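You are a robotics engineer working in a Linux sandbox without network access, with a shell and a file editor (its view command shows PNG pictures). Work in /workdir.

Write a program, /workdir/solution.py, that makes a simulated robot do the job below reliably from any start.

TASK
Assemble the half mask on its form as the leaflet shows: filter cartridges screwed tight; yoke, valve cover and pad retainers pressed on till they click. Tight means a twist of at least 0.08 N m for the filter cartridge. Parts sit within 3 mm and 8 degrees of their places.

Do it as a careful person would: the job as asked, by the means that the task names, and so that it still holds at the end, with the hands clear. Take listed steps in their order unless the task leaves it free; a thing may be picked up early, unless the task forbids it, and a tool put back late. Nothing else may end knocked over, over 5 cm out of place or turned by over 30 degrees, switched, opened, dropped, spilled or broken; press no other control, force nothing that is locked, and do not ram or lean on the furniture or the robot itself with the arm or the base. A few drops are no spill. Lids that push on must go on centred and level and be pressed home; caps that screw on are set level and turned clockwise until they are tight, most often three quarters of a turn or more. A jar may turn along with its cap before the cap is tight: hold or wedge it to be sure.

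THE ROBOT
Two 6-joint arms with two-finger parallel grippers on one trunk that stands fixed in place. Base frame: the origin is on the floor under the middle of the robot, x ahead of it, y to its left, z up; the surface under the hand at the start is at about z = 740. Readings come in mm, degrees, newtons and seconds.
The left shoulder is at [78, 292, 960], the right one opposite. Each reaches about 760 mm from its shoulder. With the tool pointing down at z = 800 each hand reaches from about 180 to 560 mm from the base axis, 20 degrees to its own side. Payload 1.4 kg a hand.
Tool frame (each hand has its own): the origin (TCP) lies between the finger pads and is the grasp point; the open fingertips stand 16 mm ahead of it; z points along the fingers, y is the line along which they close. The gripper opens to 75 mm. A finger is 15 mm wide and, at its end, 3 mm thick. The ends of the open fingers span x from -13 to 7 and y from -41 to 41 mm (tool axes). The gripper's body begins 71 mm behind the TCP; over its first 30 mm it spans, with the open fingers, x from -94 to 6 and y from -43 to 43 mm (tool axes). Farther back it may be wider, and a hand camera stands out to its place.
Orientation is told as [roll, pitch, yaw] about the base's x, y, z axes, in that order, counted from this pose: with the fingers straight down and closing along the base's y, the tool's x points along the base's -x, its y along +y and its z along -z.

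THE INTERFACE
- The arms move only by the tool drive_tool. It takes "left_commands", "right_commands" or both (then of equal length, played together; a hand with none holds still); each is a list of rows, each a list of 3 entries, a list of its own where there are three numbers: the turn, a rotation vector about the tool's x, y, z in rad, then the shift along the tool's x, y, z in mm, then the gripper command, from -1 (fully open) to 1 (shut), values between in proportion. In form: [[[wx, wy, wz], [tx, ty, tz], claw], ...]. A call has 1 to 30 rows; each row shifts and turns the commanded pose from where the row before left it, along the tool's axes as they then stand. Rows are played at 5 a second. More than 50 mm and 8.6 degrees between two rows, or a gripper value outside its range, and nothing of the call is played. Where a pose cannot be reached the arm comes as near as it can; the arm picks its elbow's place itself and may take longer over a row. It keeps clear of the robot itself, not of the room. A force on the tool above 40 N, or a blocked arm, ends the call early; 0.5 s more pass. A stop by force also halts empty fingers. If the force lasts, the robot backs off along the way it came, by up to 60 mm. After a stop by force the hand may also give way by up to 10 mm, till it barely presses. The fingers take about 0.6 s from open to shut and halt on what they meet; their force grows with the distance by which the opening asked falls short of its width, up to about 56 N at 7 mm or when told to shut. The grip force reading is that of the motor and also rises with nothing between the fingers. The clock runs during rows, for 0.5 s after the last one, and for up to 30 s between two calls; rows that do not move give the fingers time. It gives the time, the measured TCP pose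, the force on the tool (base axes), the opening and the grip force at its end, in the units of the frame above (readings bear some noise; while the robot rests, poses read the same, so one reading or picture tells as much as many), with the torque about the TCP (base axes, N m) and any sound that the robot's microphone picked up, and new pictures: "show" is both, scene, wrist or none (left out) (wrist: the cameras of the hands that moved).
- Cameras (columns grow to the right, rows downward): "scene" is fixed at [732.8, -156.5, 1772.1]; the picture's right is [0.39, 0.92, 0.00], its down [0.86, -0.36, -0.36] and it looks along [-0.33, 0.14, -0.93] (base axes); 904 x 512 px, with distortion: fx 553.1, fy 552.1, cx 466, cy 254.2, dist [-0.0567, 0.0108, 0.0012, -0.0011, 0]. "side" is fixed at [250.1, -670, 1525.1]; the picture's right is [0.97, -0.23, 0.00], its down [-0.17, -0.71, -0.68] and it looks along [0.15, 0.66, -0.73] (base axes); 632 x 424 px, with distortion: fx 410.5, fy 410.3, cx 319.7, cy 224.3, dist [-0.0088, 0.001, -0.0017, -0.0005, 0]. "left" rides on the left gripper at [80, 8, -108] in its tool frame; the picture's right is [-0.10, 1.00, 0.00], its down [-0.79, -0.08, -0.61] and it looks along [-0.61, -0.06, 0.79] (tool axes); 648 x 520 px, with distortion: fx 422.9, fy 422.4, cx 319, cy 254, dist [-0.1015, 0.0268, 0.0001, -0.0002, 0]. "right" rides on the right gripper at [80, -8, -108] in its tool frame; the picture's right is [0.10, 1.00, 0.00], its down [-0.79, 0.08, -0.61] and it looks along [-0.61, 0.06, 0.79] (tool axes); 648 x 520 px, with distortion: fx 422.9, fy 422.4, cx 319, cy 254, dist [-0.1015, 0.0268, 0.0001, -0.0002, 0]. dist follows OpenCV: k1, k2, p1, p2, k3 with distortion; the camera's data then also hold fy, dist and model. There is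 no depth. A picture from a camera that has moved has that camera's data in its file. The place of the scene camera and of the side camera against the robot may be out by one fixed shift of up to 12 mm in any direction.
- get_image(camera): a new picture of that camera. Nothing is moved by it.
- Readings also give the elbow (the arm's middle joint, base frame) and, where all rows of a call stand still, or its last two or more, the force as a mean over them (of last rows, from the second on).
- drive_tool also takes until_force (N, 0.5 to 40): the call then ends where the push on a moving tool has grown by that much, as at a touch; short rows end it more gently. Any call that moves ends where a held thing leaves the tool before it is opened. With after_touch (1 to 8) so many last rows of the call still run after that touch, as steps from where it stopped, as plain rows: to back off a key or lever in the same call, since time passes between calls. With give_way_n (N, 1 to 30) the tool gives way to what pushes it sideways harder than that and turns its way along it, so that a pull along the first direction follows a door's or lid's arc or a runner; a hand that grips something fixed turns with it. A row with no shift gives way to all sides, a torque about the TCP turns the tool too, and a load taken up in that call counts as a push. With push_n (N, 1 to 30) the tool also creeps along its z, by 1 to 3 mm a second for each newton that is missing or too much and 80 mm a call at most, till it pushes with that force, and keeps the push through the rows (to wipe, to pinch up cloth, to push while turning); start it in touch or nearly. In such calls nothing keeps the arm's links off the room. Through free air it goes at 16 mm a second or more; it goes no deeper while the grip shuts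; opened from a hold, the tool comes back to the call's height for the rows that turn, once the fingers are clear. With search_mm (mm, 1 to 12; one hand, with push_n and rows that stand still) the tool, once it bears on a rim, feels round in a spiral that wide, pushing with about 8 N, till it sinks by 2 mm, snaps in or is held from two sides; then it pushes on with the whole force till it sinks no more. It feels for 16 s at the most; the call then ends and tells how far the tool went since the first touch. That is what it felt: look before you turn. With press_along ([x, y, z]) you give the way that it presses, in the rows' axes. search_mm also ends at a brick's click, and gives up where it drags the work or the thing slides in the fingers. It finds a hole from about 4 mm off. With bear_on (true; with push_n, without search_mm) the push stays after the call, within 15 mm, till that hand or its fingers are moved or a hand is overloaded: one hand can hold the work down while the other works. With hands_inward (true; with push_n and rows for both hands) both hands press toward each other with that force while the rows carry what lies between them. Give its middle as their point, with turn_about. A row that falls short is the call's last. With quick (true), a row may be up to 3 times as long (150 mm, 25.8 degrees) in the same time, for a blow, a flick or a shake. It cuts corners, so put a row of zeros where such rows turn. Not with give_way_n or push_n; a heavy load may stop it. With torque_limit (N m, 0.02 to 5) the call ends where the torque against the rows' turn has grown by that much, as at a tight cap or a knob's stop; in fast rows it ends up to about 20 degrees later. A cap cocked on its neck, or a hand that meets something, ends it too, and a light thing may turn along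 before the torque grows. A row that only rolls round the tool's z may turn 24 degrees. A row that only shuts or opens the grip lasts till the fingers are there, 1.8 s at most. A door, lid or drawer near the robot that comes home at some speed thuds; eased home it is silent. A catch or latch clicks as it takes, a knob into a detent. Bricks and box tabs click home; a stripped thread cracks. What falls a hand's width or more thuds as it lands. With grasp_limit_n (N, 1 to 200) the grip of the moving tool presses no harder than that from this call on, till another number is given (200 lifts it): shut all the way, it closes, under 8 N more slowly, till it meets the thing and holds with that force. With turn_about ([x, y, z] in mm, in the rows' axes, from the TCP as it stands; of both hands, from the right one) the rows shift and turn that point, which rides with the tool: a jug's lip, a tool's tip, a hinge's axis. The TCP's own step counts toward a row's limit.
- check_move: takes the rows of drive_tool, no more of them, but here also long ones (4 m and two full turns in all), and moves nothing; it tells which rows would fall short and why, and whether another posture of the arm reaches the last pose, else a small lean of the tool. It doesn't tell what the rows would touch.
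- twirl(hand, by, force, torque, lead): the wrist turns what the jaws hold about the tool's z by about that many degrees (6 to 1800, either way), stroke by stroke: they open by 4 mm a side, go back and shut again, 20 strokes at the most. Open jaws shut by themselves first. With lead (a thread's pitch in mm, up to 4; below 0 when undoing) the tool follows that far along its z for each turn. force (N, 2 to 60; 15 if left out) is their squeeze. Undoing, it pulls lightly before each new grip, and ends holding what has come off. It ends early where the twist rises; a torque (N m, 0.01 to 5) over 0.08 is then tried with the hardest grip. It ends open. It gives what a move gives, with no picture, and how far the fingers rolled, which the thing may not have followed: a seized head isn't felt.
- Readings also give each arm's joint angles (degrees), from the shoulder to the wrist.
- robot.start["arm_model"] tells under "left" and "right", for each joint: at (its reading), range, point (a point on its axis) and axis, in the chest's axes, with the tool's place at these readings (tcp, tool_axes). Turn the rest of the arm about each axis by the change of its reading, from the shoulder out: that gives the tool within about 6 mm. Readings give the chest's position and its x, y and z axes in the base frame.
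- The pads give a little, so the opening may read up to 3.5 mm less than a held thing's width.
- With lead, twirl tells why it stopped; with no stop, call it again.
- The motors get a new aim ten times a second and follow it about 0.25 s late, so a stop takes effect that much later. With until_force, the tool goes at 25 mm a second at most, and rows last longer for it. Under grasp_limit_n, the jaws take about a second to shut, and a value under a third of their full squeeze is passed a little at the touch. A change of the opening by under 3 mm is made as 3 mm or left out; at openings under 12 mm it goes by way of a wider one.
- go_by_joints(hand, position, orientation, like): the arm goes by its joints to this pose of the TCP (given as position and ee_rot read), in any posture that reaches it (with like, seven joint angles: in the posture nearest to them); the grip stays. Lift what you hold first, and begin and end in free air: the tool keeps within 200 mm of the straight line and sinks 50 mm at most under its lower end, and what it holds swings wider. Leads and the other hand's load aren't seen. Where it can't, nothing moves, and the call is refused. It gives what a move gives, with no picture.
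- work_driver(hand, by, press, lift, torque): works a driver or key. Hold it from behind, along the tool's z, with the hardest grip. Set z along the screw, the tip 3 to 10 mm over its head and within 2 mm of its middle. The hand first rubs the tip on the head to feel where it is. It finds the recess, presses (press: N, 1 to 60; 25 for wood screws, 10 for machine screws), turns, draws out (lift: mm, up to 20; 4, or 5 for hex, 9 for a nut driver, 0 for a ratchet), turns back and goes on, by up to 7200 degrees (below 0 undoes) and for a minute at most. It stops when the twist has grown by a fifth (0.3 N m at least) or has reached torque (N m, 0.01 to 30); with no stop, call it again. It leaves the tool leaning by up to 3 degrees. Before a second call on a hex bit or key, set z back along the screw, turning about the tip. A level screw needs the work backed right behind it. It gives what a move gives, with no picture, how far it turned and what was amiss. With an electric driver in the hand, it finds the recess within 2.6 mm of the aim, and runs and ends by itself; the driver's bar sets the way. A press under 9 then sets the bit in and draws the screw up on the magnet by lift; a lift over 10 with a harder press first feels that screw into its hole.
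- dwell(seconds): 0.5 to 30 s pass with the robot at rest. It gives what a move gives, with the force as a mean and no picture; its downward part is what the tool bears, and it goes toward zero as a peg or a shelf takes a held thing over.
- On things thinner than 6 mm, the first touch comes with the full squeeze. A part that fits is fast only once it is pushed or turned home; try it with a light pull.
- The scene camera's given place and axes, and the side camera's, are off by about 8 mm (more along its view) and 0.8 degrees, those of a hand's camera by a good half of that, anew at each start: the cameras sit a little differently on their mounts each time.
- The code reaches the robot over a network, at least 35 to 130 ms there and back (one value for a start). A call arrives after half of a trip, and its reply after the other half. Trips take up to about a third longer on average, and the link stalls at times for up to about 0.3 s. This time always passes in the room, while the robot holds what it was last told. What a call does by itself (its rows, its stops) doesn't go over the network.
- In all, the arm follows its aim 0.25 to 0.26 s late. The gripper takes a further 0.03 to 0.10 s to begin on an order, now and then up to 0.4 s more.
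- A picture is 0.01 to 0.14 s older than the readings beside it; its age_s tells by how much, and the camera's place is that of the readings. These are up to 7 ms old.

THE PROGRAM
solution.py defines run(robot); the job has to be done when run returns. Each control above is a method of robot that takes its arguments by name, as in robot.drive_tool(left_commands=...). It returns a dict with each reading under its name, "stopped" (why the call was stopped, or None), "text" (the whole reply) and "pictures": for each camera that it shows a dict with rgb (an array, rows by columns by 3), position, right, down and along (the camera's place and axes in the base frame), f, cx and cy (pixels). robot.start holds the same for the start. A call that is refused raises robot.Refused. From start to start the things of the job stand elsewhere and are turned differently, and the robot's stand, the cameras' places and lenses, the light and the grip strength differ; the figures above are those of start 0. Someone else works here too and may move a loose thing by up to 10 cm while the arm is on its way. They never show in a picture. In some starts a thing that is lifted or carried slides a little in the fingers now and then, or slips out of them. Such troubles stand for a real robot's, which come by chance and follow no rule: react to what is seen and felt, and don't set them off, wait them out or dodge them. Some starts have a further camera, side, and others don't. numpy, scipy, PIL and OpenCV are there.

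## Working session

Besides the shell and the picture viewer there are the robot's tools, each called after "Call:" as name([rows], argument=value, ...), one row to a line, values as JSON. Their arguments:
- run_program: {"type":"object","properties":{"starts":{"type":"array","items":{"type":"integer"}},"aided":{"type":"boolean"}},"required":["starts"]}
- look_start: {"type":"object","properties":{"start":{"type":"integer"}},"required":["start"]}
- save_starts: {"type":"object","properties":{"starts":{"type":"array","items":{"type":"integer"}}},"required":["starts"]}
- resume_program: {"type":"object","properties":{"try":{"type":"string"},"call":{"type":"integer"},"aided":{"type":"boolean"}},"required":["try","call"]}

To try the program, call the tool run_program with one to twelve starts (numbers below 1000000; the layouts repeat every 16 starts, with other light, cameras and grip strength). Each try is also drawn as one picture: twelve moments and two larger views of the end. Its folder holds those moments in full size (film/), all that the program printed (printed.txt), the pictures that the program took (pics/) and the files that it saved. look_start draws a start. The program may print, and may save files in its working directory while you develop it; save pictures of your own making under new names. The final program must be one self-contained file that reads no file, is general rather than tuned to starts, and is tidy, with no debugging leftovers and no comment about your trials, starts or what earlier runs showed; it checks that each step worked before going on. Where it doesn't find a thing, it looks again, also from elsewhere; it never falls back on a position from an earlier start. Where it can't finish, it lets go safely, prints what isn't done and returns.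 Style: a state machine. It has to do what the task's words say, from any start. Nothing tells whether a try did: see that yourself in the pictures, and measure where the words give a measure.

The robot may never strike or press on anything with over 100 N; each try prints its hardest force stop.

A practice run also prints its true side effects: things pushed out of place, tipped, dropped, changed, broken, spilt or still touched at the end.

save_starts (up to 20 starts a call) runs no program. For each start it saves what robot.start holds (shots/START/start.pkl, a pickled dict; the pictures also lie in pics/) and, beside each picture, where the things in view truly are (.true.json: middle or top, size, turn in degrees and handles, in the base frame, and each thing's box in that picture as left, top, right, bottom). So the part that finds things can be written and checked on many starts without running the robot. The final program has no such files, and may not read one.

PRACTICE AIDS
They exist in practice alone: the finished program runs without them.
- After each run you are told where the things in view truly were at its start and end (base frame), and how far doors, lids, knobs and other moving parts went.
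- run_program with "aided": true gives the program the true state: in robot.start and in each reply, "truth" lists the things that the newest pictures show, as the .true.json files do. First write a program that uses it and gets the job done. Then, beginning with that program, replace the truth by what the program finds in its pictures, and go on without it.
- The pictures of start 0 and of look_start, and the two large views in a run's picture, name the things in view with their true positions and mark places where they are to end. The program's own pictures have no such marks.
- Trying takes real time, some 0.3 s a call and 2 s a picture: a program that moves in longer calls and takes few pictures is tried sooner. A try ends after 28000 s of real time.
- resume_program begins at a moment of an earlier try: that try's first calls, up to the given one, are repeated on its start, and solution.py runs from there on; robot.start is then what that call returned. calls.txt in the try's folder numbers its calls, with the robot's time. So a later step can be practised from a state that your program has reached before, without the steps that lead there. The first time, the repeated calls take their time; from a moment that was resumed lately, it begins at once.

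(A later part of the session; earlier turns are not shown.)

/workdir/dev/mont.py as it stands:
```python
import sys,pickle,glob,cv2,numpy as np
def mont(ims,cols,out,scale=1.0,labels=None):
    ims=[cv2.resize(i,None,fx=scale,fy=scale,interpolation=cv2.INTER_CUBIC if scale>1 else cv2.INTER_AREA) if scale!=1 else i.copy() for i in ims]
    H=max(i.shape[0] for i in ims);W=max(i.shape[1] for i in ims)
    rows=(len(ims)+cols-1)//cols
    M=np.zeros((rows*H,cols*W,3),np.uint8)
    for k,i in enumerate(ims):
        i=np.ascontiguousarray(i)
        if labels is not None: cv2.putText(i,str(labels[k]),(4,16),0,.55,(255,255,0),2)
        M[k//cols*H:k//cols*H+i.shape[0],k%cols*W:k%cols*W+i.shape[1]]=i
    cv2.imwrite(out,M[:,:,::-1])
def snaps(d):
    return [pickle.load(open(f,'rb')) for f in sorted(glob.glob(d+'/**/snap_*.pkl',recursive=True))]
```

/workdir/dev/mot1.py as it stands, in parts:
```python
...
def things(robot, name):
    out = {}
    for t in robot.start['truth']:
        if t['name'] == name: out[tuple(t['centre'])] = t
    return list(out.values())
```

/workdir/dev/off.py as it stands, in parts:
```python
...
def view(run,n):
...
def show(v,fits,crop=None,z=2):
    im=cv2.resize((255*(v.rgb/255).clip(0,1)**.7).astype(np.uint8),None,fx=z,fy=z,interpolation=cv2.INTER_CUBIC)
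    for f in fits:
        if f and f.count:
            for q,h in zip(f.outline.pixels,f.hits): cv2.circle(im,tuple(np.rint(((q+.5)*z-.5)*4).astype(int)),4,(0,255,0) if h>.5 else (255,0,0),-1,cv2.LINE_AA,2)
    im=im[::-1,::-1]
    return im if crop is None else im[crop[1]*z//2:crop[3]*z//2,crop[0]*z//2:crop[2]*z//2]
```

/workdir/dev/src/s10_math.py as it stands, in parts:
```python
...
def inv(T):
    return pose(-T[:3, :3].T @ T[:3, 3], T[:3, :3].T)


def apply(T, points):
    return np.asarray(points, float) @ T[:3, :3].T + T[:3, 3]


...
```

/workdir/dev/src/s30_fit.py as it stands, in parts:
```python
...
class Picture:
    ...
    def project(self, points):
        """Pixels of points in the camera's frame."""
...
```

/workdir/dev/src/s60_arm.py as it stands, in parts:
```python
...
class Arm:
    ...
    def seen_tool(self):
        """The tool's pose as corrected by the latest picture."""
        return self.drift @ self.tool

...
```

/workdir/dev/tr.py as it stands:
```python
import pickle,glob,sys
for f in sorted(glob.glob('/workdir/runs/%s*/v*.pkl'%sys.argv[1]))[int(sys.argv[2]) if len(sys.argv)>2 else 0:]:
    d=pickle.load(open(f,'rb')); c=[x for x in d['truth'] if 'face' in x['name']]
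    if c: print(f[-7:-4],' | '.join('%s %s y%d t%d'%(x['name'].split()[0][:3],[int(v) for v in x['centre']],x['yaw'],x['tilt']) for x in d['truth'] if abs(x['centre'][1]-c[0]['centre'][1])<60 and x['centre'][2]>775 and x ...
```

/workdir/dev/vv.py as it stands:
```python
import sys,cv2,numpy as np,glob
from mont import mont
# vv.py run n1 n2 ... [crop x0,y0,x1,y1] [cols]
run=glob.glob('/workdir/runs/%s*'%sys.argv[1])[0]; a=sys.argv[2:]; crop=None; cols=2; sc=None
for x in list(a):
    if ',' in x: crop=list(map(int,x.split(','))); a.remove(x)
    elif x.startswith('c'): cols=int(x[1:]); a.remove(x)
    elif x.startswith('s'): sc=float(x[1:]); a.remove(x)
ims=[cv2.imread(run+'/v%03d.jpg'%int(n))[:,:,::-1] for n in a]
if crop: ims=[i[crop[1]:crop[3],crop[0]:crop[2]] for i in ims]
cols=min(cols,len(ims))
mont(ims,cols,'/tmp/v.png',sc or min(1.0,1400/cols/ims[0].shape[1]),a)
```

```bash
cd /workdir/runs; awk '/CHOOSE yoke/{f=1} f' 041_start0/log.txt | grep -v "^  things\|mount/creep" | cut -c1-170 | head -120
```

```text
== c196 t317 wall 270 cpu 39 CHOOSE yoke left | masfac:554,-20,783/-90/0 lea:795,97,873/-88/0
  plan yoke [437.87 241.22] 8.5 left tilt 32.0 w 14.7 spot None
== c196 t317 wall 270 cpu 40 FETCH yoke left | masfac:554,-20,783/-90/0 lea:795,97,873/-88/0
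    v056 see yoke OK s 0.72 n 267 sur 2.1 at [439.9 249.1 737.9] 156.4 drift [ 1.1 -0.8  1.6]
== c199 t325 wall 275 cpu 41 CHOOSE yoke left | masfac:554,-20,783/-90/0 lea:795,97,873/-88/0
  plan yoke [439.94 249.07] 8.4 left tilt 32.0 w 14.7 spot None
== c199 t325 wall 276 cpu 41 FETCH yoke left | masfac:554,-20,783/-90/0 lea:795,97,873/-88/0
    v057 see yoke OK s 0.80 n 235 sur 1.5 at [441.1 249.6 736.9] 156.4 drift [ 1.1 -0.2  1.7]
      settle True 1 [-0.1 -0.3 -1.4]
    v058 see yoke OK s 0.75 n 228 sur 1.2 at [440.9 249.7 736.3] 156.4 drift [ 1.2 -0.   1.3]
      settle True 3 [-0.2 -0.3  0.4]
    v059 see yoke OK s 0.74 n 225 sur 1.0 at [440.6 249.8 736. ] 156.5 drift [ 1.2 -0.2  1. ]
    v060 load yoke OK s 0.80 n 179 sur 0.5 moved [-0.3 -0.1 -0.2] [-0.   0.2 -0. ] w 14.0
== c215 t342 wall 288 cpu 43 OFFER yoke left | masfac:554,-20,783/-90/0 stryok:436,254,771/157/0 lea:795,97,873/-88/0
    v061 see facepiece OK s 0.74 n 584 sur 0.6 at [554.7 -27.  743.9] -0.5 drift [-0.2  0.3 -0.3]
    v061 load yoke OK s 0.77 n 181 sur 0.5 moved [ 0.1 -0.  -0. ] [ 0.2  0.1 -0.2] w 14.0
   sight [-0.24  1.77 26.57] [-19.7  -0.3  -0.1]
      settle True 1 [-0.5 -0.3  1.2]
    v062 see facepiece OK s 0.75 n 527 sur 0.6 at [554.6 -27.1 743.9] -0.4 drift [ 0.1  0.4 -0.2]
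    v062 load yoke OK s 0.78 n 180 sur 0.5 moved [ 0. -0. -0.] [ 0.1 -0.  -0.1] w 14.0
   sight [-0.17  0.08 16.43] [-20.    0.2   0. ]
    v063 see facepiece OK s 0.72 n 465 sur 0.9 at [554.7 -27.2 743.7] -0.4 drift [-0.3  0.6  0.5]
    v063 load yoke OK s 0.77 n 181 sur 0.6 moved [-0.1 -0.   0.2] [ 0.1  0.  -0.1] w 14.0
   sight [-1.07 -0.9   5.64] [-20.7   0.3   0.1]
== c224 t360 wall 305 cpu 44 INSPECT yoke left | masfac:555,-20,784/-90/0 stryok:594,-21,813/90/21 lea:795,97,873/-88/0
    v064 see facepiece OK s 0.74 n 537 sur 0.7 at [554.9 -27.3 743.7] -0.4 drift [-0.4  0.3  0.1]
    v064 see yoke OK s 0.78 n 207 sur 0.5 at [595.9 -27.6 796.5] 89.5 drift [-0.4  0.2 -0.5]
   measure yoke [ 0.12 -0.16  1.5 ]
== c225 t360 wall 307 cpu 44 PRESS yoke left | masfac:554,-20,783/-90/0 stryok:596,-20,809/90/0 lea:795,97,873/-88/0
    v065 see facepiece OK s 0.72 n 406 sur 2.0 at [554.8 -27.4 744.2] -0.4 drift [-1.1  1.6 -1.6]
      settle True 2 [0.6 0.7 2.1]
    v066 see facepiece OK s 0.71 n 403 sur 1.6 at [554.9 -27.4 744.4] -0.4 drift [-0.7  1.3 -0.5]
      settle True 1 [-0.3  0.8 -0.2]
      work 3 [ 0.5  0.2 -6. ] F [3.2, 1.5, 7.2] T [-0.04, 0.11, 0.03] az 12 None
      work 3 [  0.8   0.4 -10. ] F [1.7, 1.3, 10.1] T [-0.03, 0.04, 0.0] az 12 None
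      work 3 [  1.    0.5 -13. ] F [-3.0, -2.5, 11.8] T [0.02, 0.0, 0.09] az 12 None
      work 3 [  1.2   0.6 -16. ] F [-1.9, -0.1, 13.3] T [-0.02, -0.01, 0.04] az 12 None
  t=392 c243 reply {'heard': 'snap'}
      work 3 [  1.5   0.8 -19. ] F [-0.7, 1.2, 17.1] T [0.01, 0.03, 0.04] az 12 None
      work 7 [ 0.  0. -0.] F [3.4, 1.5, -0.1] T [0.03, -0.11, 0.0] az 12 None
    v067 see facepiece OK s 0.75 n 323 sur 1.1 at [555.  -27.3 744.6] -0.5 drift [-0.5  0.6 -0.6]
    v067 see yoke OK s 0.78 n 280 sur 0.8 at [596.  -27.8 797. ] 89.7 drift [-0.4  0.4 -0.3]
   measure yoke [ 0.12 -0.17  0.18]
== c246 t396 wall 337 cpu 47 CHOOSE outlet valve right | masfac:555,-20,783/-90/0 stryok:596,-20,808/90/0 lea:795,97,873/-88/0
  plan outlet valve [605.62 327.49] 25.7 left tilt 29.0 w 9 spot None
== c247 t404 wall 341 cpu 47 FETCH outlet valve left | masfac:555,-20,783/-90/0 stryok:596,-20,808/90/0 lea:795,97,873/-88/0
    v068 see outlet valve OK s 0.78 n 69 sur 1.5 at [605.8 328.2 736.3] 0.0 drift [ 1.1 -0.1  2.5]
      settle True 1 [1.7 1.  1.4]
    v069 see outlet valve OK s 0.84 n 69 sur 1.6 at [606.3 328.6 736.1] 0.0 drift [ 1.1 -0.4  2.4]
      settle False 4 [0.7 0.3 1.3]
    v070 see outlet valve OK s 0.87 n 69 sur 1.5 at [606.4 328.8 736. ] 0.0 drift [ 1.1 -0.4  2.3]
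    v071 load outlet valve OK s 0.84 n 37 sur 3.4 moved [-2.  -0.2 -1.3] [-0.   0.7  0. ] w 6.5
== c265 t425 wall 358 cpu 48 OFFER outlet valve left | masfac:555,-20,783/-90/0 outval:599,333,769/-16/1 stryok:596,-20,808/90/0 lea:795,97,873/-88/0
    v072 see facepiece OK s 0.77 n 495 sur 0.9 at [554.9 -27.1 744.7] -0.6 drift [-0.7 -0.7 -0.8]
    v072 load outlet valve OK s 0.84 n 37 sur 3.3 moved [ 0.1 -0.1  0. ] [ 0.2 -0.1 -0.1] w 6.5
   sight [-0.57 -1.5  24.06] [ -0.2   0.  -35. ]
      settle True 3 [ 0.   0.6 -1.7]
    v073 see facepiece OK s 0.72 n 444 sur 1.1 at [555.1 -27.  744.8] -0.6 drift [-0.9 -1.3  0.1]
    v073 load outlet valve OK s 0.89 n 37 sur 0.4 moved [ 0.1  0.  -0.6] [ 0.1 -1.4 -0.1] w 6.5
   sight [-0.67 -0.05  8.78] [ -0.6  -1.4 -35. ]
    v074 see facepiece OK s 0.76 n 387 sur 0.8 at [555.2 -26.9 744.8] -0.6 drift [-0.4 -0.9  0.2]
    v074 load outlet valve OK s 0.82 n 37 sur 1.4 moved [-1.  -0.1 -0.2] [-2.8 13.2  1.7] w 6.5
   sight [ 1.47 -0.43  0.63] [  7.1  11.6 -34.8]
      settle True 1 [ 0.1  0.2 -0.1]
    v075 see facepiece OK s 0.64 n 449 sur 1.7 at [555.2 -27.  745.4] -0.7 drift [ 1.1 -0.7  0.2]
    v075 load outlet valve OK s 0.83 n 39 sur 2.2 moved [ 1.4  0.  -0. ] [  2.1 -10.1  -1.3] w 6.5
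   sight [1.33 0.63 8.19] [ -5.3  -9.2 -34.7]
      settle True 1 [ 0.2 -0.3  0.7]
    v076 see facepiece OK s 0.75 n 442 sur 1.5 at [555.1 -27.  745.5] -0.8 drift [ 1.1 -0.1 -0. ]
    v076 load outlet valve OK s 0.84 n 38 sur 0.9 moved [ 0.1  0.1 -0.2] [ 0.2 -1.7 -0.1] w 6.5
   sight [0.15 0.36 9.84] [ -0.9  -1.6 -34.7]
    v077 see facepiece OK s 0.73 n 395 sur 1.3 at [555.  -27.  745.5] -0.8 drift [1.1 0.2 0.2]
    v077 load outlet valve FAIL s 0.00 n 0 sur 0.0 moved [0. 0. 0.] [0. 0. 0.] w 6.5
    v078 see facepiece OK s 0.73 n 395 sur 0.8 at [554.5 -27.2 745.6] -1.2 drift [0.6 0.2 0.3]
    v078 load outlet valve FAIL s 0.00 n 0 sur 0.0 moved [0. 0. 0.] [0. 0. 0.] w 6.5
    v079 see facepiece OK s 0.73 n 395 sur 0.7 at [554.3 -27.4 745.7] -1.2 drift [ 0.4 -0.   0.4]
    v079 load outlet valve FAIL s 0.00 n 0 sur 0.0 moved [0. 0. 0.] [0. 0. 0.] w 6.5
!! OFFER: the outlet valve or its seat is not to be seen
== end c287 t449 wall 388 done 2 troubles [5, 0, 1, 0, 0, 0, 0, 0, 0, 0, 0, 0]
```

```bash
cd /workdir/dev; python vv.py 041_start0 73 74 76 77 500,520,860,800 c4; for s in 2 3 5; do echo "#### $s"; awk '/CHOOSE outlet/{f=1} f' ../runs/041_start$s/log.txt | grep -v "^  things\|mount/creep\|see facepiece OK" | cut -c1-190 | head -$((s==2?22:52)); done
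```

```text
#### 2
== c425 t622 wall 517 cpu 80 CHOOSE outlet valve right | masfac:554,-120,783/-90/0 stryok:595,-120,808/-89/0 lea:797,-77,873/-91/0
  plan outlet valve [322.7  -33.05] 28.0 right tilt 14.0 w 9 spot None
== c425 t622 wall 518 cpu 80 FETCH outlet valve right | masfac:554,-120,783/-90/0 stryok:595,-120,808/-89/0 lea:797,-77,873/-91/0
    v080 see outlet valve OK s 0.82 n 68 sur 0.8 at [323.2 -29.7 742.3] 0.0 drift [-0.3 -0.5 -0.5]
      settle True 2 [0.5 0.4 1.6]
    v081 see outlet valve OK s 0.80 n 69 sur 0.3 at [323.2 -29.7 742.3] 0.0 drift [-0.1 -0.2 -0.1]
      settle True 1 [ 0.3 -0.9  0.3]
    v082 see outlet valve OK s 0.80 n 69 sur 0.3 at [323.3 -29.9 742.2] 0.0 drift [-0.3  0.2 -0. ]
    v083 load outlet valve OK s 0.78 n 35 sur 2.8 moved [-1.8  0.2 -0.8] [ 0.4  1.1 -0.1] w 6.7
== c439 t639 wall 531 cpu 81 OFFER outlet valve right | masfac:554,-120,783/-90/0 outval:333,-31,772/-93/1 stryok:595,-120,808/-89/0
    v084 load outlet valve OK s 0.83 n 35 sur 2.6 moved [ 0.1 -0.1 -0. ] [ 0.  0. -0.] w 6.7
   sight [ 0.44  1.31 21.95] [ -0.5   0.2 -24.8]
      settle True 5 [-0.3  0.   0.6]
    v085 load outlet valve OK s 0.82 n 35 sur 2.6 moved [ 0. -0. -0.] [-0.2  0.1  0. ] w 6.7
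   sight [ 0.8   0.19 11.61] [  0.2   0.  -25.1]
      settle True 1 [ 0.1 -0.1  1. ]
    v086 load outlet valve OK s 0.81 n 35 sur 2.5 moved [ 0.  0. -0.] [ 0.2 -0.2 -0.1] w 6.7
   sight [-0.78 -0.83  9.27] [ -0.3   0.  -24.8]
      settle True 5 [ 0.  -0.3  0.8]
    v087 load outlet valve OK s 0.82 n 35 sur 2.6 moved [-0. -0.  0.] [-0.1  0.1  0. ] w 6.7
   sight [-0.06 -0.75  9.86] [ -0.2   0.2 -25.1]
    v088 load outlet valve OK s 0.61 n 19 sur 0.4 moved [-0.5  0.1  0.2] [ 1.2  0.8 -0.3] w 6.7
#### 3
== c185 t304 wall 222 cpu 29 CHOOSE outlet valve right | masfac:555,-120,783/-90/0 stryok:596,-120,808/90/0 lea:821,-82,873/-78/0
  plan outlet valve [521.78 277.17] 19.5 left tilt 38.0 w 9 spot None
== c186 t311 wall 225 cpu 29 FETCH outlet valve left | masfac:555,-120,783/-90/0 stryok:596,-120,808/90/0 lea:821,-82,873/-78/0
    v044 see outlet valve OK s 0.83 n 68 sur 1.6 at [518.5 274.5 739.5] 0.0 drift [1.3 0.1 2. ]
      settle True 3 [-0.8 -0.9 -0.8]
    v045 see outlet valve OK s 0.84 n 68 sur 1.3 at [518.7 273.6 738.9] 0.0 drift [1.  0.8 1.5]
      settle False 4 [ 0.8 -1.8  0.9]
    v046 see outlet valve OK s 0.83 n 69 sur 1.3 at [518.5 273.1 738.4] 0.0 drift [1.1 0.8 1.5]
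      settle True 1 [0.  0.  0.4]
    v047 see outlet valve OK s 0.86 n 69 sur 1.0 at [518.3 272.9 738. ] 0.0 drift [0.9 0.5 1.3]
  t=333 c209 STOPPED stopped in row 1 (left hand): the force on the tool passed its limit at 40 N (the readings are from after the stop); the commanded pose is now the measured one
  t=333 c209 reply {'stopped in row 1 (left hand)': 'the force on the tool passed its limit at 40 N (the readings are from after the stop); the commanded pose is now the measured one'}
    v048 load outlet valve OK s 0.86 n 39 sur 2.3 moved [-1.4 -0.1 -0.7] [-0.3  0.4  0.2] w 6.7
== c211 t336 wall 241 cpu 30 OFFER outlet valve left | masfac:555,-120,783/-90/0 outval:520,256,771/156/0 stryok:596,-120,808/90/0
    v049 load outlet valve OK s 0.84 n 39 sur 2.3 moved [ 0. -0. -0.] [-0.1 -0.1  0.1] w 6.7
   sight [ 1.18  0.74 21.99] [  0.1  -0.1 -40.4]
      settle True 1 [-0.3 -0.1 -0.2]
    v050 load outlet valve OK s 0.79 n 39 sur 2.2 moved [ 0.  0. -0.] [ 0.  -0.2 -0. ] w 6.7
   sight [0.41 0.62 9.14] [  0.   -0.2 -39.7]
      settle True 1 [0.3 0.2 1.5]
    v051 load outlet valve OK s 0.85 n 39 sur 2.3 moved [-0.  0. -0.] [-0.1  0.1  0. ] w 6.7
   sight [ 0.15  0.04 10.78] [  0.2   0.  -40. ]
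    v052 load outlet valve OK s 0.61 n 17 sur 0.4 moved [-0.4 -0.1 -0.2] [-0.8  0.9  0.6] w 6.7
   sight [ 0.08 -1.01  0.47] [  1.    0.3 -39.9]
== c223 t355 wall 260 cpu 32 INSPECT outlet valve left | masfac:554,-120,783/-90/0 outval:513,-121,820/118/1 stryok:595,-120,808/90/0 lea:821,-82,873/-78/0
    v053 see outlet valve OK s 0.77 n 47 sur 0.6 at [ 524.6 -106.8  811.5] 0.0 drift [-0.3  0.3 -0.9]
   measure outlet valve [ 0.95 -0.32  0.27]
== c224 t355 wall 261 cpu 32 CHOOSE inlet valve left | masfac:554,-120,783/-90/0 outval:515,-121,820/102/0 stryok:595,-120,808/90/0 lea:821,-82,873/-78/0
  plan inlet valve [ 509.59 -217.77] 19.5 right tilt 26.0 w 9 spot None
== c226 t364 wall 265 cpu 33 FETCH inlet valve right | masfac:554,-120,783/-90/0 outval:515,-121,820/102/0 stryok:595,-120,808/90/0 lea:821,-82,873/-78/0
    v054 see inlet valve OK s 0.89 n 67 sur 0.7 at [ 508.5 -216.   737.8] 0.0 drift [ 0.3 -0.3  0.6]
      settle True 1 [-0.2  0.2 -0.9]
    v055 see inlet valve OK s 0.85 n 67 sur 0.5 at [ 508.6 -216.   737.7] 0.0 drift [0.1 0.  0.5]
      settle True 2 [ 0.6 -0.   0.9]
    v056 see inlet valve OK s 0.88 n 67 sur 0.4 at [ 508.7 -216.2  737.6] 0.0 drift [0.  0.3 0.4]
    v057 load inlet valve OK s 0.86 n 40 sur 0.3 moved [ 0.1  0.1 -0. ] [-0.2 -0.3  0.1] w 6.7
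== c240 t382 wall 278 cpu 33 OFFER inlet valve right | masfac:554,-120,783/-90/0 inlval:494,-227,772/132/0 outval:515,-121,820/102/0 stryok:595,-120,808/90/0 lea:821,-82,873/-78/0
    v058 load inlet valve OK s 0.86 n 40 sur 0.5 moved [0.1 0.  0. ] [ 0.2 -0.2 -0.1] w 6.7
   sight [-0.25  0.12 22.7 ] [ -0.3  -0.2 100. ]
      settle True 2 [0.1 0.5 0.6]
    v059 load inlet valve OK s 0.83 n 40 sur 0.5 moved [ 0.1 -0.  -0. ] [ 0.1 -0.2 -0.1] w 6.7
   sight [-0.12  1.29 10.46] [ -0.1  -0.2 100. ]
      settle True 1 [0.1 0.5 0.2]
    v060 load inlet valve OK s 0.83 n 40 sur 0.5 moved [-0.  0. -0.] [-0.3  0.3  0.1] w 6.7
   sight [0.02 0.68 9.42] [  0.4   0.2 100. ]
    v061 load inlet valve OK s 0.66 n 27 sur 0.3 moved [-0.2 -0.1 -0.1] [ 0.4  0.5 -0.2] w 6.7
   sight [ 1.88 -0.57 -0.31] [-0.4  0.5 99.9]
== c255 t405 wall 300 cpu 35 INSPECT inlet valve right | masfac:554,-120,783/-90/0 inlval:555,-81,821/-126/0 outval:515,-121,820/102/0 stryok:595,-120,808/90/0 lea:821,-82,873/-78/0
    v062 see inlet valve OK s 0.77 n 41 sur 0.5 at [564.5 -66.2 811.1] 0.0 drift [-0.1  0.7  0.2]
   measure inlet valve [-0.11 -0.5  -0.04]
== c256 t405 wall 301 cpu 35 CHOOSE inlet valve right | masfac:554,-120,783/-90/0 inlval:555,-81,820/-126/0 outval:515,-121,820/102/0 stryok:595,-120,808/90/0 lea:821,-82,873/-78/0
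  plan inlet valve [638.63 285.66] 21.4 left tilt 32.0 w 9 spot [380.  30.]
#### 5
== c145 t213 wall 170 cpu 22 CHOOSE outlet valve left | masfac:554,180,783/-90/0 stryok:595,180,808/-90/0 lea:832,195,873/-86/0
  plan outlet valve [270.27 278.02] 25.5 left tilt 11.0 w 9 spot None
== c145 t213 wall 170 cpu 22 FETCH outlet valve left | masfac:554,180,783/-90/0 stryok:595,180,808/-90/0 lea:832,195,873/-86/0
    v029 see outlet valve OK s 0.87 n 68 sur 0.2 at [269.4 277.6 737.9] 0.0 drift [-0.1  0.  -0.1]
      settle True 1 [ 0.7  0.9 -0.8]
    v030 see outlet valve OK s 0.83 n 67 sur 0.6 at [269.5 277.  737.8] 0.0 drift [-0.   0.4 -0. ]
      settle True 2 [ 0.5 -0.  -0.3]
    v031 see outlet valve OK s 0.81 n 67 sur 0.3 at [269.6 276.9 737.7] 0.0 drift [-0.2  0.2 -0.1]
    v032 load outlet valve OK s 0.85 n 35 sur 1.8 moved [-1.1 -0.  -0.5] [ 0.2  0.6 -0. ] w 6.3
== c159 t232 wall 184 cpu 23 OFFER outlet valve left | masfac:554,180,783/-90/0 outval:266,281,773/108/0 stryok:595,180,808/-90/0
    v033 load outlet valve OK s 0.84 n 35 sur 1.8 moved [ 0.1 -0.  -0. ] [-0.1  0.2  0. ] w 6.3
   sight [ 0.65 -0.81 23.45] [ 0.2  0.1 30.1]
      settle True 2 [ 0.1 -0.   0.2]
    v034 load outlet valve OK s 0.82 n 35 sur 1.7 moved [ 0.1 -0.  -0. ] [-0.1  0.   0. ] w 6.3
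   sight [0.19 0.16 9.47] [ 0.2 -0.3 29.9]
    v035 load outlet valve OK s 0.64 n 17 sur 1.3 moved [ 0.3 -0.1  0.1] [ 0.2 -0.6 -0. ] w 6.3
   sight [-0.33 -0.59 -0.36] [-0.3 -0.3 30.1]
== c170 t250 wall 200 cpu 24 INSPECT outlet valve left | masfac:554,180,783/-90/0 outval:512,178,820/137/1 stryok:595,180,808/-90/0 lea:832,195,873/-86/0
    v036 see outlet valve OK s 0.66 n 63 sur 1.2 at [514.8 170.2 810.7] 0.0 drift [-0.8  0.4 -0.3]
   measure outlet valve [ 1.52 -0.5   0.17]
== c171 t250 wall 201 cpu 25 CHOOSE inlet valve left | masfac:554,180,783/-89/0 outval:514,179,820/139/0 stryok:595,180,808/-89/0 lea:832,195,873/-86/0
  plan inlet valve [482.28 469.15] 27.1 left tilt 17.0 w 9 spot None
== c171 t250 wall 202 cpu 25 FETCH inlet valve left | masfac:554,180,783/-89/0 outval:514,179,820/139/0 stryok:595,180,808/-89/0 lea:832,195,873/-86/0
    v037 see inlet valve OK s 0.83 n 65 sur 0.6 at [480.2 467.1 737.6] 0.0 drift [0.3 0.2 0.5]
      settle True 1 [-0.4 -0.4  0.7]
    v038 see inlet valve OK s 0.88 n 66 sur 0.5 at [480.5 466.7 737.5] 0.0 drift [-0.   0.5  0.4]
      settle True 1 [-0.1  0.3 -0.2]
    v039 see inlet valve OK s 0.81 n 68 sur 0.6 at [480.7 466.2 737.4] 0.0 drift [-0.3  0.8  0.3]
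    v040 load inlet valve OK s 0.88 n 36 sur 0.8 moved [-0.5 -0.1 -0.1] [-0.   0.3  0. ] w 6.7
== c183 t267 wall 214 cpu 26 OFFER inlet valve left | masfac:554,180,783/-89/0 inlval:475,473,770/-10/1 outval:514,179,820/139/0 stryok:595,180,808/-89/0
    v041 load inlet valve OK s 0.84 n 36 sur 0.8 moved [ 0. -0. -0.] [-0.1 -0.2  0. ] w 6.7
   sight [-1.99 -0.69 21.9 ] [  0.1   0.3 -25.3]
      settle True 2 [-0.3 -0.1 -1.1]
    v042 load inlet valve OK s 0.86 n 36 sur 0.6 moved [ 0.2  0.1 -0.1] [ 0.1 -0.1 -0. ] w 6.7
   sight [-0.62 -0.52  7.83] [ -0.1  -0.2 -25. ]
      settle True 3 [ 0.4  0.3 -0.5]
    v043 load inlet valve OK s 0.88 n 36 sur 0.8 moved [-0.1 -0.   0. ] [ 0.2  0.5 -0.1] w 6.7
   sight [0.44 0.84 8.91] [ -0.2   0.3 -24.9]
      settle True 1 [-0.1 -0.1 -1. ]
    v044 load inlet valve OK s 0.85 n 36 sur 0.7 moved [ 0.1  0.  -0. ] [-0.3 -0.5  0.1] w 6.7
   sight [0.16 0.04 8.05] [  0.3  -0.3 -24.9]
    v045 load inlet valve OK s 0.70 n 27 sur 0.8 moved [-0.1 -0.  -0. ] [ 0.1  0.2 -0. ] w 6.7
   sight [ 1.14  0.04 -0.57] [  0.1  -0.3 -25. ]
== c204 t293 wall 239 cpu 28 INSPECT inlet valve left | masfac:554,180,783/-89/0 inlval:555,221,820/-35/0 outval:514,179,820/139/0 stryok:595,180,808/-89/0 lea:832,195,873/-86/0
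    v046 see inlet valve OK s 0.77 n 54 sur 0.5 at [556.  211.1 810.6] 0.0 drift [-0.3 -0.6 -0.3]
   measure inlet valve [0.29 0.7  0.37]
== c205 t293 wall 240 cpu 28 CHOOSE inlet valve left | masfac:554,180,783/-89/0 inlval:556,220,820/-35/0 outval:514,179,820/139/0 stryok:595,180,808/-89/0 lea:832,195,873/-86/0
  plan inlet valve [363.76 284.7 ] 25.9 left tilt 20.0 w 9 spot None
== c205 t293 wall 240 cpu 28 FETCH inlet valve left | masfac:554,180,783/-89/0 inlval:556,220,820/-35/0 outval:514,179,820/139/0 stryok:595,180,808/-89/0 lea:832,195,873/-86/0
    v047 see inlet valve OK s 0.87 n 67 sur 0.5 at [364.3 282.6 737.3] 0.0 drift [0.1 0.2 0.2]
      settle True 1 [-0.3  0.1 -1.2]
    v048 see inlet valve OK s 0.87 n 68 sur 0.7 at [364.6 282.1 737.1] 0.0 drift [-0.   0.5  0.2]
```

View /tmp/v.png

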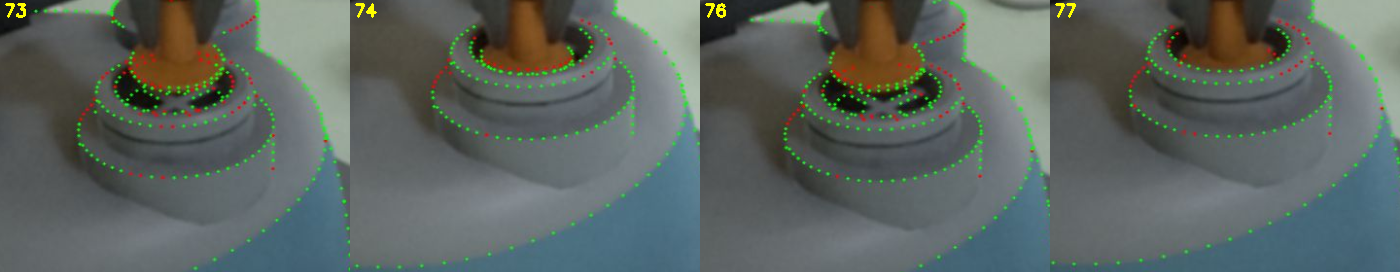

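```bash
cd /workdir/dev; for s in 3 5; do echo "#### $s"; grep -B24 -A3 -m1 "^!!" ../runs/041_start$s/log.txt | grep -v "^  things\|mount/creep" | cut -c1-220; done; echo "#### 2"; tail -22 ../runs/041_start2/log.txt | grep -v "mount/creep" | cut -c1-200
```

```text
#### 3
    v075 see facepiece OK s 0.66 n 517 sur 0.9 at [ 563.9 -106.1  748.7] 2.2 drift [0.1 1.2 1.1]
    v075 load inlet valve OK s 0.82 n 37 sur 1.2 moved [0. 0. 0.] [-0.2  0.1  0.1] w 6.7
   sight [-0.4   0.4  10.17] [ -0.1  -0.1 -35. ]
    v076 see facepiece OK s 0.67 n 480 sur 1.2 at [ 564.  -106.2  748.6] 2.2 drift [0.1 1.4 1.2]
    v076 load inlet valve OK s 0.64 n 16 sur 0.4 moved [-0.2  0.  -0.5] [ 2.9  1.7 -1.2] w 6.7
   sight [ 0.94  0.97 -0.92] [ -3.3  -0.5 -35. ]
== c300 t484 wall 371 cpu 39 INSPECT inlet valve right | masfac:554,-120,783/-90/0 inlval:555,-160,820/71/1 inlval:555,-81,820/-126/0 outval:515,-121,820/102/0 stryok:595,-120,808/90/0 lea:821,-82,873/-78/0
    v077 see facepiece FAIL s 0.31 n 552 sur 4.7 at [ 564.  -106.2  748.6] 2.2 drift [-0.   1.3  1.2]
    v077 see inlet valve OK s 0.37 n 67 sur 2.4 at [ 569.8 -145.3  813.7] 0.0 drift [-4.  -1.4 -6.4]
   measure inlet valve None
    v078 see facepiece FAIL s 0.24 n 505 sur 2.3 at [ 563.4 -106.6  748.7] 2.1 drift [0. 0. 0.]
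    v078 see inlet valve FAIL s 0.35 n 57 sur 3.0 at [ 566.9 -146.5  811.5] 0.0 drift [0. 0. 0.]
   measure inlet valve None
    v079 see facepiece FAIL s 0.24 n 421 sur 0.4 at [ 563.4 -106.6  748.7] 2.1 drift [0. 0. 0.]
    v079 see inlet valve OK s 0.47 n 38 sur 0.7 at [ 567.  -146.2  811.7] 0.0 drift [-0.2 -0.6 -0.7]
   measure inlet valve None
    v080 see facepiece FAIL s 0.21 n 590 sur 3.2 at [ 563.4 -106.6  748.7] 2.1 drift [0. 0. 0.]
    v080 see inlet valve OK s 0.47 n 64 sur 4.2 at [ 568.8 -143.5  812.4] 0.0 drift [-1.2 -5.1 -2.3]
   measure inlet valve None
!! INSPECT: the inlet valve is not on its seat
== c310 t512 wall 413 cpu 40 RECOVER inlet valve right | masfac:544,-105,823/-120/2 inlval:526,-140,861/40/2 inlval:567,-72,859/-157/2 outval:510,-85,861/72/2 stryok:580,-126,847/59/2 lea:821,-82,873/-78/0
== c312 t519 wall 420 cpu 40 SURVEY inlet valve right | masfac:544,-105,823/-120/2 inlval:526,-140,861/40/2 inlval:567,-72,859/-157/2 outval:510,-85,861/72/2 stryok:580,-126,847/59/2 lea:821,-82,873/-78/0
#### 5
      settle True 1 [ 0.2 -0.2  1.4]
    v052 see facepiece OK s 0.68 n 460 sur 0.6 at [553.5 170.4 747.4] 0.0 drift [ 0.5  0.9 -0.2]
    v052 load inlet valve OK s 0.80 n 35 sur 1.1 moved [ 0.1 -0.1  0. ] [-0.  -0.4  0. ] w 6.7
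   sight [ 0.12 -0.28 10.84] [ 0.1 -0.7 -9.9]
    v053 see facepiece OK s 0.58 n 496 sur 0.4 at [553.5 170.5 747.4] 0.0 drift [-0.2 -0.3 -0.3]
    v053 load inlet valve OK s 0.62 n 16 sur 1.0 moved [ 0.1 -0.1 -0.1] [ 0.4  0.  -0.1] w 6.7
   sight [-0.07 -0.82 -0.41] [ -0.4  -0.  -10.2]
== c226 t326 wall 272 cpu 30 INSPECT inlet valve left | masfac:554,180,783/-89/0 inlval:556,139,820/6/1 inlval:556,220,820/-36/0 outval:514,179,820/139/0 stryok:595,180,808/-89/0 lea:832,195,873/-86/0
    v054 see facepiece FAIL s 0.25 n 507 sur 2.2 at [553.5 170.5 747.4] 0.0 drift [-0.2 -0.3 -0.3]
    v054 see inlet valve FAIL s 0.30 n 36 sur 1.2 at [555.5 130.5 810.2] 0.0 drift [-0.2 -0.3 -0.3]
   measure inlet valve None
  t=336 c229 reply {'heard': 'thud'}
    v055 see facepiece FAIL s 0.23 n 586 sur 4.0 at [553.5 170.5 747.4] 0.0 drift [0. 0. 0.]
    v055 see inlet valve FAIL s 0.38 n 40 sur 0.5 at [555.5 130.5 810.2] 0.0 drift [0. 0. 0.]
   measure inlet valve None
    v056 see facepiece FAIL s 0.23 n 520 sur 3.2 at [553.5 170.5 747.4] 0.0 drift [0. 0. 0.]
    v056 see inlet valve FAIL s 0.34 n 62 sur 3.1 at [555.5 130.5 810.2] 0.0 drift [0. 0. 0.]
   measure inlet valve None
    v057 see facepiece FAIL s 0.25 n 575 sur 2.8 at [553.5 170.5 747.4] 0.0 drift [0. 0. 0.]
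    v057 see inlet valve FAIL s 0.23 n 63 sur 2.1 at [555.5 130.5 810.2] 0.0 drift [0. 0. 0.]
   measure inlet valve None
!! INSPECT: the inlet valve is not on its seat
== c236 t348 wall 292 cpu 31 RECOVER inlet valve left | masfac:522,179,803/-96/19 inlval:342,149,747/11/114 stryok:553,174,839/-96/19 lea:832,195,873/-86/0
== c238 t353 wall 295 cpu 31 SURVEY inlet valve left | masfac:522,179,803/-96/19 inlval:342,149,747/11/114 stryok:553,174,839/-96/19 lea:832,195,873/-86/0
#### 2
    v088 see facepiece OK s 0.73 n 411 sur 1.3 at [ 542.2 -127.5  751.8] -1.0 drift [ 0.7 -1.4 -0.1]
    v088 load outlet valve OK s 0.61 n 19 sur 0.4 moved [-0.5  0.1  0.2] [ 1.2  0.8 -0.3] w 6.7
   sight [ 0.9  -0.63 -0.78] [ -1.6  -0.  -24.8]
== c470 t670 wall 564 cpu 83 INSPECT outlet valve right | masfac:554,-120,783/-90/0 outval:513,-120,820/-120/2 stryok:595,-120,808/-89/0 lea:797,-77,873/-91/0
    v089 see facepiece OK s 0.73 n 498 sur 2.5 at [ 541.9 -127.7  751.8] -0.3 drift [ 0.5 -0.1 -0.8]
    v089 see outlet valve OK s 0.44 n 60 sur 1.3 at [ 503.1 -125.9  814.6] 0.0 drift [-0.6 -1.2 -0.6]
   measure outlet valve [ 2.52  3.01 -0.24]
    v090 see facepiece OK s 0.76 n 537 sur 1.3 at [ 541.7 -128.1  751.8] 0.0 drift [-0.3  0.  -0.5]
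    v090 see outlet valve OK s 0.49 n 56 sur 1.5 at [ 502.8 -126.8  814.8] 0.0 drift [-0.8 -1.3 -0.7]
   measure outlet valve [1.8  2.66 0.35]
    v091 see facepiece OK s 0.76 n 632 sur 0.8 at [ 541.6 -128.1  752. ] 0.0 drift [-0.1 -0.9 -0.7]
    v091 see outlet valve OK s 0.62 n 60 sur 1.8 at [ 502.3 -127.1  815.1] 0.0 drift [-0.5 -1.9 -1. ]
   measure outlet valve [1.28 2.66 0.73]
    v092 see facepiece OK s 0.77 n 544 sur 1.1 at [ 541.4 -128.5  752.1] -0.0 drift [-0.4 -0.3 -0.9]
    v092 see outlet valve OK s 0.55 n 54 sur 1.6 at [ 502.7 -127.9  815.3] 0.0 drift [-1.2 -0.8 -1.2]
   measure outlet valve [2.27 1.09 0.73]
!! INSPECT: the outlet valve is not on its seat
== end c480 t687 wall 576 done 2 troubles [2, 3, 1, 0, 0, 0, 0, 0, 0, 0, 0, 0]
```

```bash
cd /workdir/dev; python tr.py 041_start2 86 | cut -c1-200; python - <<'E'
import sys; sys.path.insert(0,'/workdir/dev')
from off import *
from mont import mont
ims=[]
for n in (87,88,89,90,91,92):
    b,a,v=view('041_start2',n); p=v.project(apply(inv(a.seen_tool()@v.tool)@b.things[2].place,(-40,0,68)))
    im=show(v,[],z=4)[::-1,::-1]; u,w=(p*4).astype(int); ims.append(im[max(w-200,0):w+200,max(u-220,0):u+220][::-1,::-1])
mont(ims,6,'/tmp/v.png',0.65,list('abcdef'))
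E
```

```text
086 mas [554, -120, 783] y-90 t0 | out [512, -121, 831] y-120 t2
087 mas [554, -120, 783] y-90 t0 | out [513, -120, 831] y-120 t2
088 mas [554, -120, 783] y-90 t0 | out [513, -120, 820] y-120 t2
089 mas [554, -120, 783] y-89 t0 | out [514, -120, 822] y-120 t17
090 mas [554, -120, 783] y-89 t0 | out [514, -120, 822] y-120 t17
091 mas [554, -120, 783] y-89 t0 | out [514, -120, 822] y-120 t17
092 mas [554, -120, 783] y-89 t0 | out [514, -120, 822] y-120 t17
```

View /tmp/v.png

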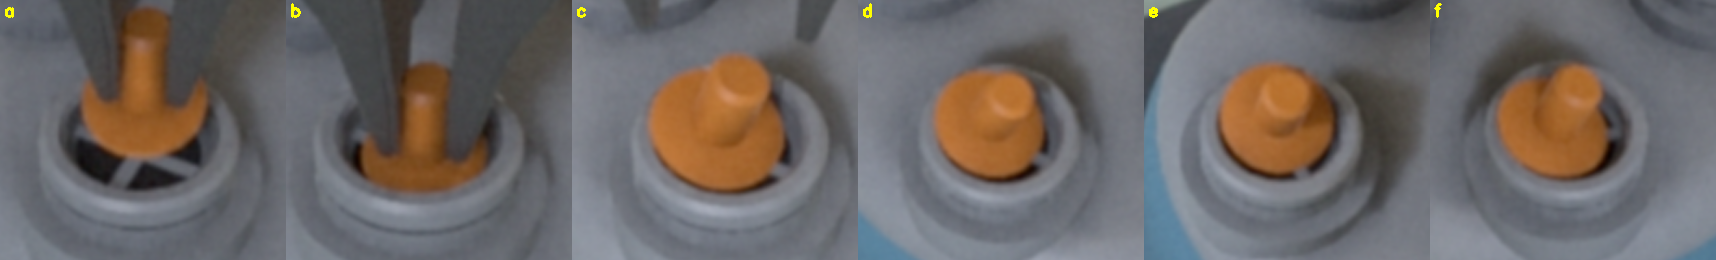

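```bash
cd /workdir/dev; awk '/CHOOSE yoke/{f=1} /CHOOSE outlet/{f=0} f' ../runs/041_start2/log.txt | grep "^==\|sight\|!!\|plan\|see yoke\|measure\|heard" | cut -c1-130 | head -70; python tr.py 041_start2 > /dev/null; grep -h "mount/creep" ../runs/041_start*/log.txt | tr -d '[]' | awk '{n++; x+=$2*$2; y+=$3*$3; z+=$4*$4} END{print n, sqrt(x/n), sqrt(y/n), sqrt(z/n)}'
```

```text
== c145 t264 wall 195 cpu 34 CHOOSE yoke right | masfac:554,-120,783/-90/0 lea:797,-77,873/-91/0
  plan yoke [ 455.66 -519.68] 15.7 right tilt 29.0 w 14.7 spot None
== c145 t264 wall 195 cpu 35 FETCH yoke right | masfac:554,-120,783/-90/0 lea:797,-77,873/-91/0
    v029 see yoke FAIL s 0.21 n 277 sur 2.7 at [ 455.7 -519.7  739.3] 143.0 drift [0. 0. 0.]
!! FETCH: the yoke is not where it was
== c149 t274 wall 214 cpu 47 RECOVER yoke right | masfac:554,-120,783/-90/0
== c151 t291 wall 221 cpu 47 SURVEY yoke right | masfac:554,-120,783/-90/0
== c157 t308 wall 231 cpu 49 CHOOSE yoke right | masfac:554,-120,783/-90/0
  plan yoke [419.7  -16.56] 16.4 right tilt 29.0 w 14.7 spot None
== c158 t313 wall 234 cpu 50 FETCH yoke right | masfac:554,-120,783/-90/0
    v030 see yoke FAIL s 0.38 n 261 sur 4.1 at [419.7 -16.6 739.3] 13.3 drift [0. 0. 0.]
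!! FETCH: the yoke is not where it was
== c161 t319 wall 246 cpu 59 RECOVER yoke right | masfac:554,-120,783/-90/0 lea:797,-77,873/-91/0
== c163 t332 wall 252 cpu 59 SURVEY yoke right | masfac:554,-120,783/-90/0 lea:797,-77,873/-91/0
== c168 t347 wall 263 cpu 62 CHOOSE yoke right | masfac:554,-120,783/-90/0
  plan yoke [459.53  11.54] 16.1 right tilt 29.0 w 14.7 spot None
== c169 t353 wall 266 cpu 62 FETCH yoke right | masfac:554,-120,783/-90/0
    v031 see yoke OK s 0.86 n 212 sur 1.0 at [457.2  15.9 739.3] 10.3 drift [ 0.1 -0.7 -0.4]
    v032 see yoke OK s 0.85 n 222 sur 0.6 at [456.8  16.3 739.4] 10.4 drift [ 0.5 -0.5 -0.1]
    v033 see yoke OK s 0.84 n 222 sur 0.7 at [456.6  16.5 739.5] 10.4 drift [ 0.6 -0.3 -0. ]
    v034 see yoke OK s 0.83 n 222 sur 0.7 at [456.4  16.6 739.6] 10.3 drift [ 0.7 -0.1  0.4]
    v035 see yoke OK s 0.84 n 221 sur 0.5 at [456.3  16.7 739.6] 10.4 drift [ 0.2 -0.2 -0.2]
    v036 see yoke OK s 0.82 n 221 sur 0.5 at [456.4  16.7 739.7] 10.4 drift [-0.2  0.3 -0.3]
== c200 t381 wall 286 cpu 64 OFFER yoke right | masfac:554,-120,783/-90/0 lea:797,-77,873/-91/0
   sight [-1.12  2.61 27.5 ] [-7.5  0.3  0.2]
   sight [ 0.07  0.06 15.2 ] [-8.  -0.1 -0.1]
   sight [ 0.39 -1.16 10.49] [-8.4 -0.4 -0.2]
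   sight [-1.43 -0.42 14.42] [-8.   0.1 -0.3]
   sight [-0.85 -0.35 14.  ] [-7.9  0.1  0.1]
   sight [ 0.1   0.19 14.08] [-7.9  0.   0. ]
   sight [ 0.51 -1.17 10.47] [-8.3 -0.1 -0.1]
   sight [ 0.58  0.38 13.25] [-8.1 -0.1 -0.1]
   sight [-0.78  0.46 14.66] [-7.9 -0.1 -0.3]
   sight [ 0.13  0.   15.81] [-7.9 -0.1  0.1]
   sight [ 0.11 -0.35  9.13] [-8.  -0.1 -0.1]
   sight [ 0.66 -0.3  13.13] [-7.8 -0.1 -0. ]
   sight [ 0.09  0.3  15.17] [-8.   0.   0.1]
   sight [ 0.4  -0.61  9.41] [-8.2 -0.3 -0.1]
   sight [-0.2  -0.74 14.82] [-8.2 -0.   0.1]
   sight [-0.1   0.01 14.46] [-7.9  0.   0. ]
   sight [ 0.33 -0.33  8.92] [-8.3 -0.2 -0.1]
   sight [ 0.46  0.86 12.14] [-7.9 -0.1  0.1]
   sight [ 0.39 -0.2  15.98] [-7.8 -0.1  0. ]
   sight [-0.41  0.07  5.98] [-8.1 -0.3 -0.4]
!! OFFER: the yoke does not go on
== c311 t488 wall 401 cpu 72 RECOVER yoke right | masfac:554,-120,783/-90/0 stryok:595,-120,813/-91/8 lea:797,-77,873/-91/0
== c312 t491 wall 404 cpu 72 STAGE yoke right | masfac:554,-120,783/-90/0 stryok:595,-120,813/-91/8 lea:797,-77,873/-91/0
    v059 see yoke OK s 0.82 n 223 sur 1.3 at [ 381.2 -300.1  742.3] -0.1 drift [-0.3 -0.1 -0.7]
== c318 t506 wall 418 cpu 72 CHOOSE yoke right | masfac:554,-120,783/-90/0
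  plan yoke [ 381.16 -300.06] 16.4 right tilt 29.0 w 14.7 spot None
== c318 t506 wall 418 cpu 72 FETCH yoke right | masfac:554,-120,783/-90/0
    v060 see yoke OK s 0.82 n 204 sur 0.7 at [ 380.6 -300.3  742.8] -0.1 drift [-0.3  0.  -0.5]
    v061 see yoke OK s 0.85 n 222 sur 0.6 at [ 380.8 -300.3  743. ] -0.1 drift [ 0.1 -0.   0. ]
    v062 see yoke OK s 0.82 n 222 sur 1.1 at [ 380.8 -300.1  742.7] -0.1 drift [ 0.9 -0.5  1. ]
    v063 see yoke OK s 0.81 n 221 sur 1.0 at [ 380.7 -300.   742.5] -0.1 drift [ 1.1 -0.3  1. ]
== c343 t529 wall 434 cpu 74 OFFER yoke right | masfac:554,-120,783/-90/0 stryok:394,-293,771/-179/0
   sight [-0.09  2.57 25.3 ] [-7.7  0.1  0.1]
   sight [ 0.25  0.03 15.03] [-7.9  0.   0.1]
   sight [-0.45 -0.61  9.92] [-8.  -0.2 -0.3]
   sight [-1.22 -0.97 13.36] [-8.2 -0.  -0.2]
   sight [-1.19 -0.71 14.79] [-7.9 -0.  -0.2]
   sight [ 0.51 -0.19 16.36] [-8.2  0.  -0. ]
   sight [-1.06  0.51  9.22] [-8.1 -0.  -0.1]
   sight [-0.53 -0.31 16.31] [-8.   0.  -0.1]
   sight [ 0.46  0.63 14.77] [-8.  -0.   0.2]
   sight [ 0.49  0.14 14.98] [-7.9  0.   0.2]
   sight [-0.71 -0.43  5.61] [-8.2 -0.2 -0.6]
== c403 t591 wall 493 cpu 78 INSPECT yoke right | masfac:554,-120,783/-90/0 stryok:595,-119,813/-91/8 lea:797,-77,873/-91/0
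    v076 see yoke OK s 0.83 n 241 sur 1.6 at [ 583.9 -128.   805.4] 90.4 drift [-0.4 -0.1 -1.1]
   measure yoke [-0.34  0.06  1.79]
282 0.435954 0.496651 0.438968
```

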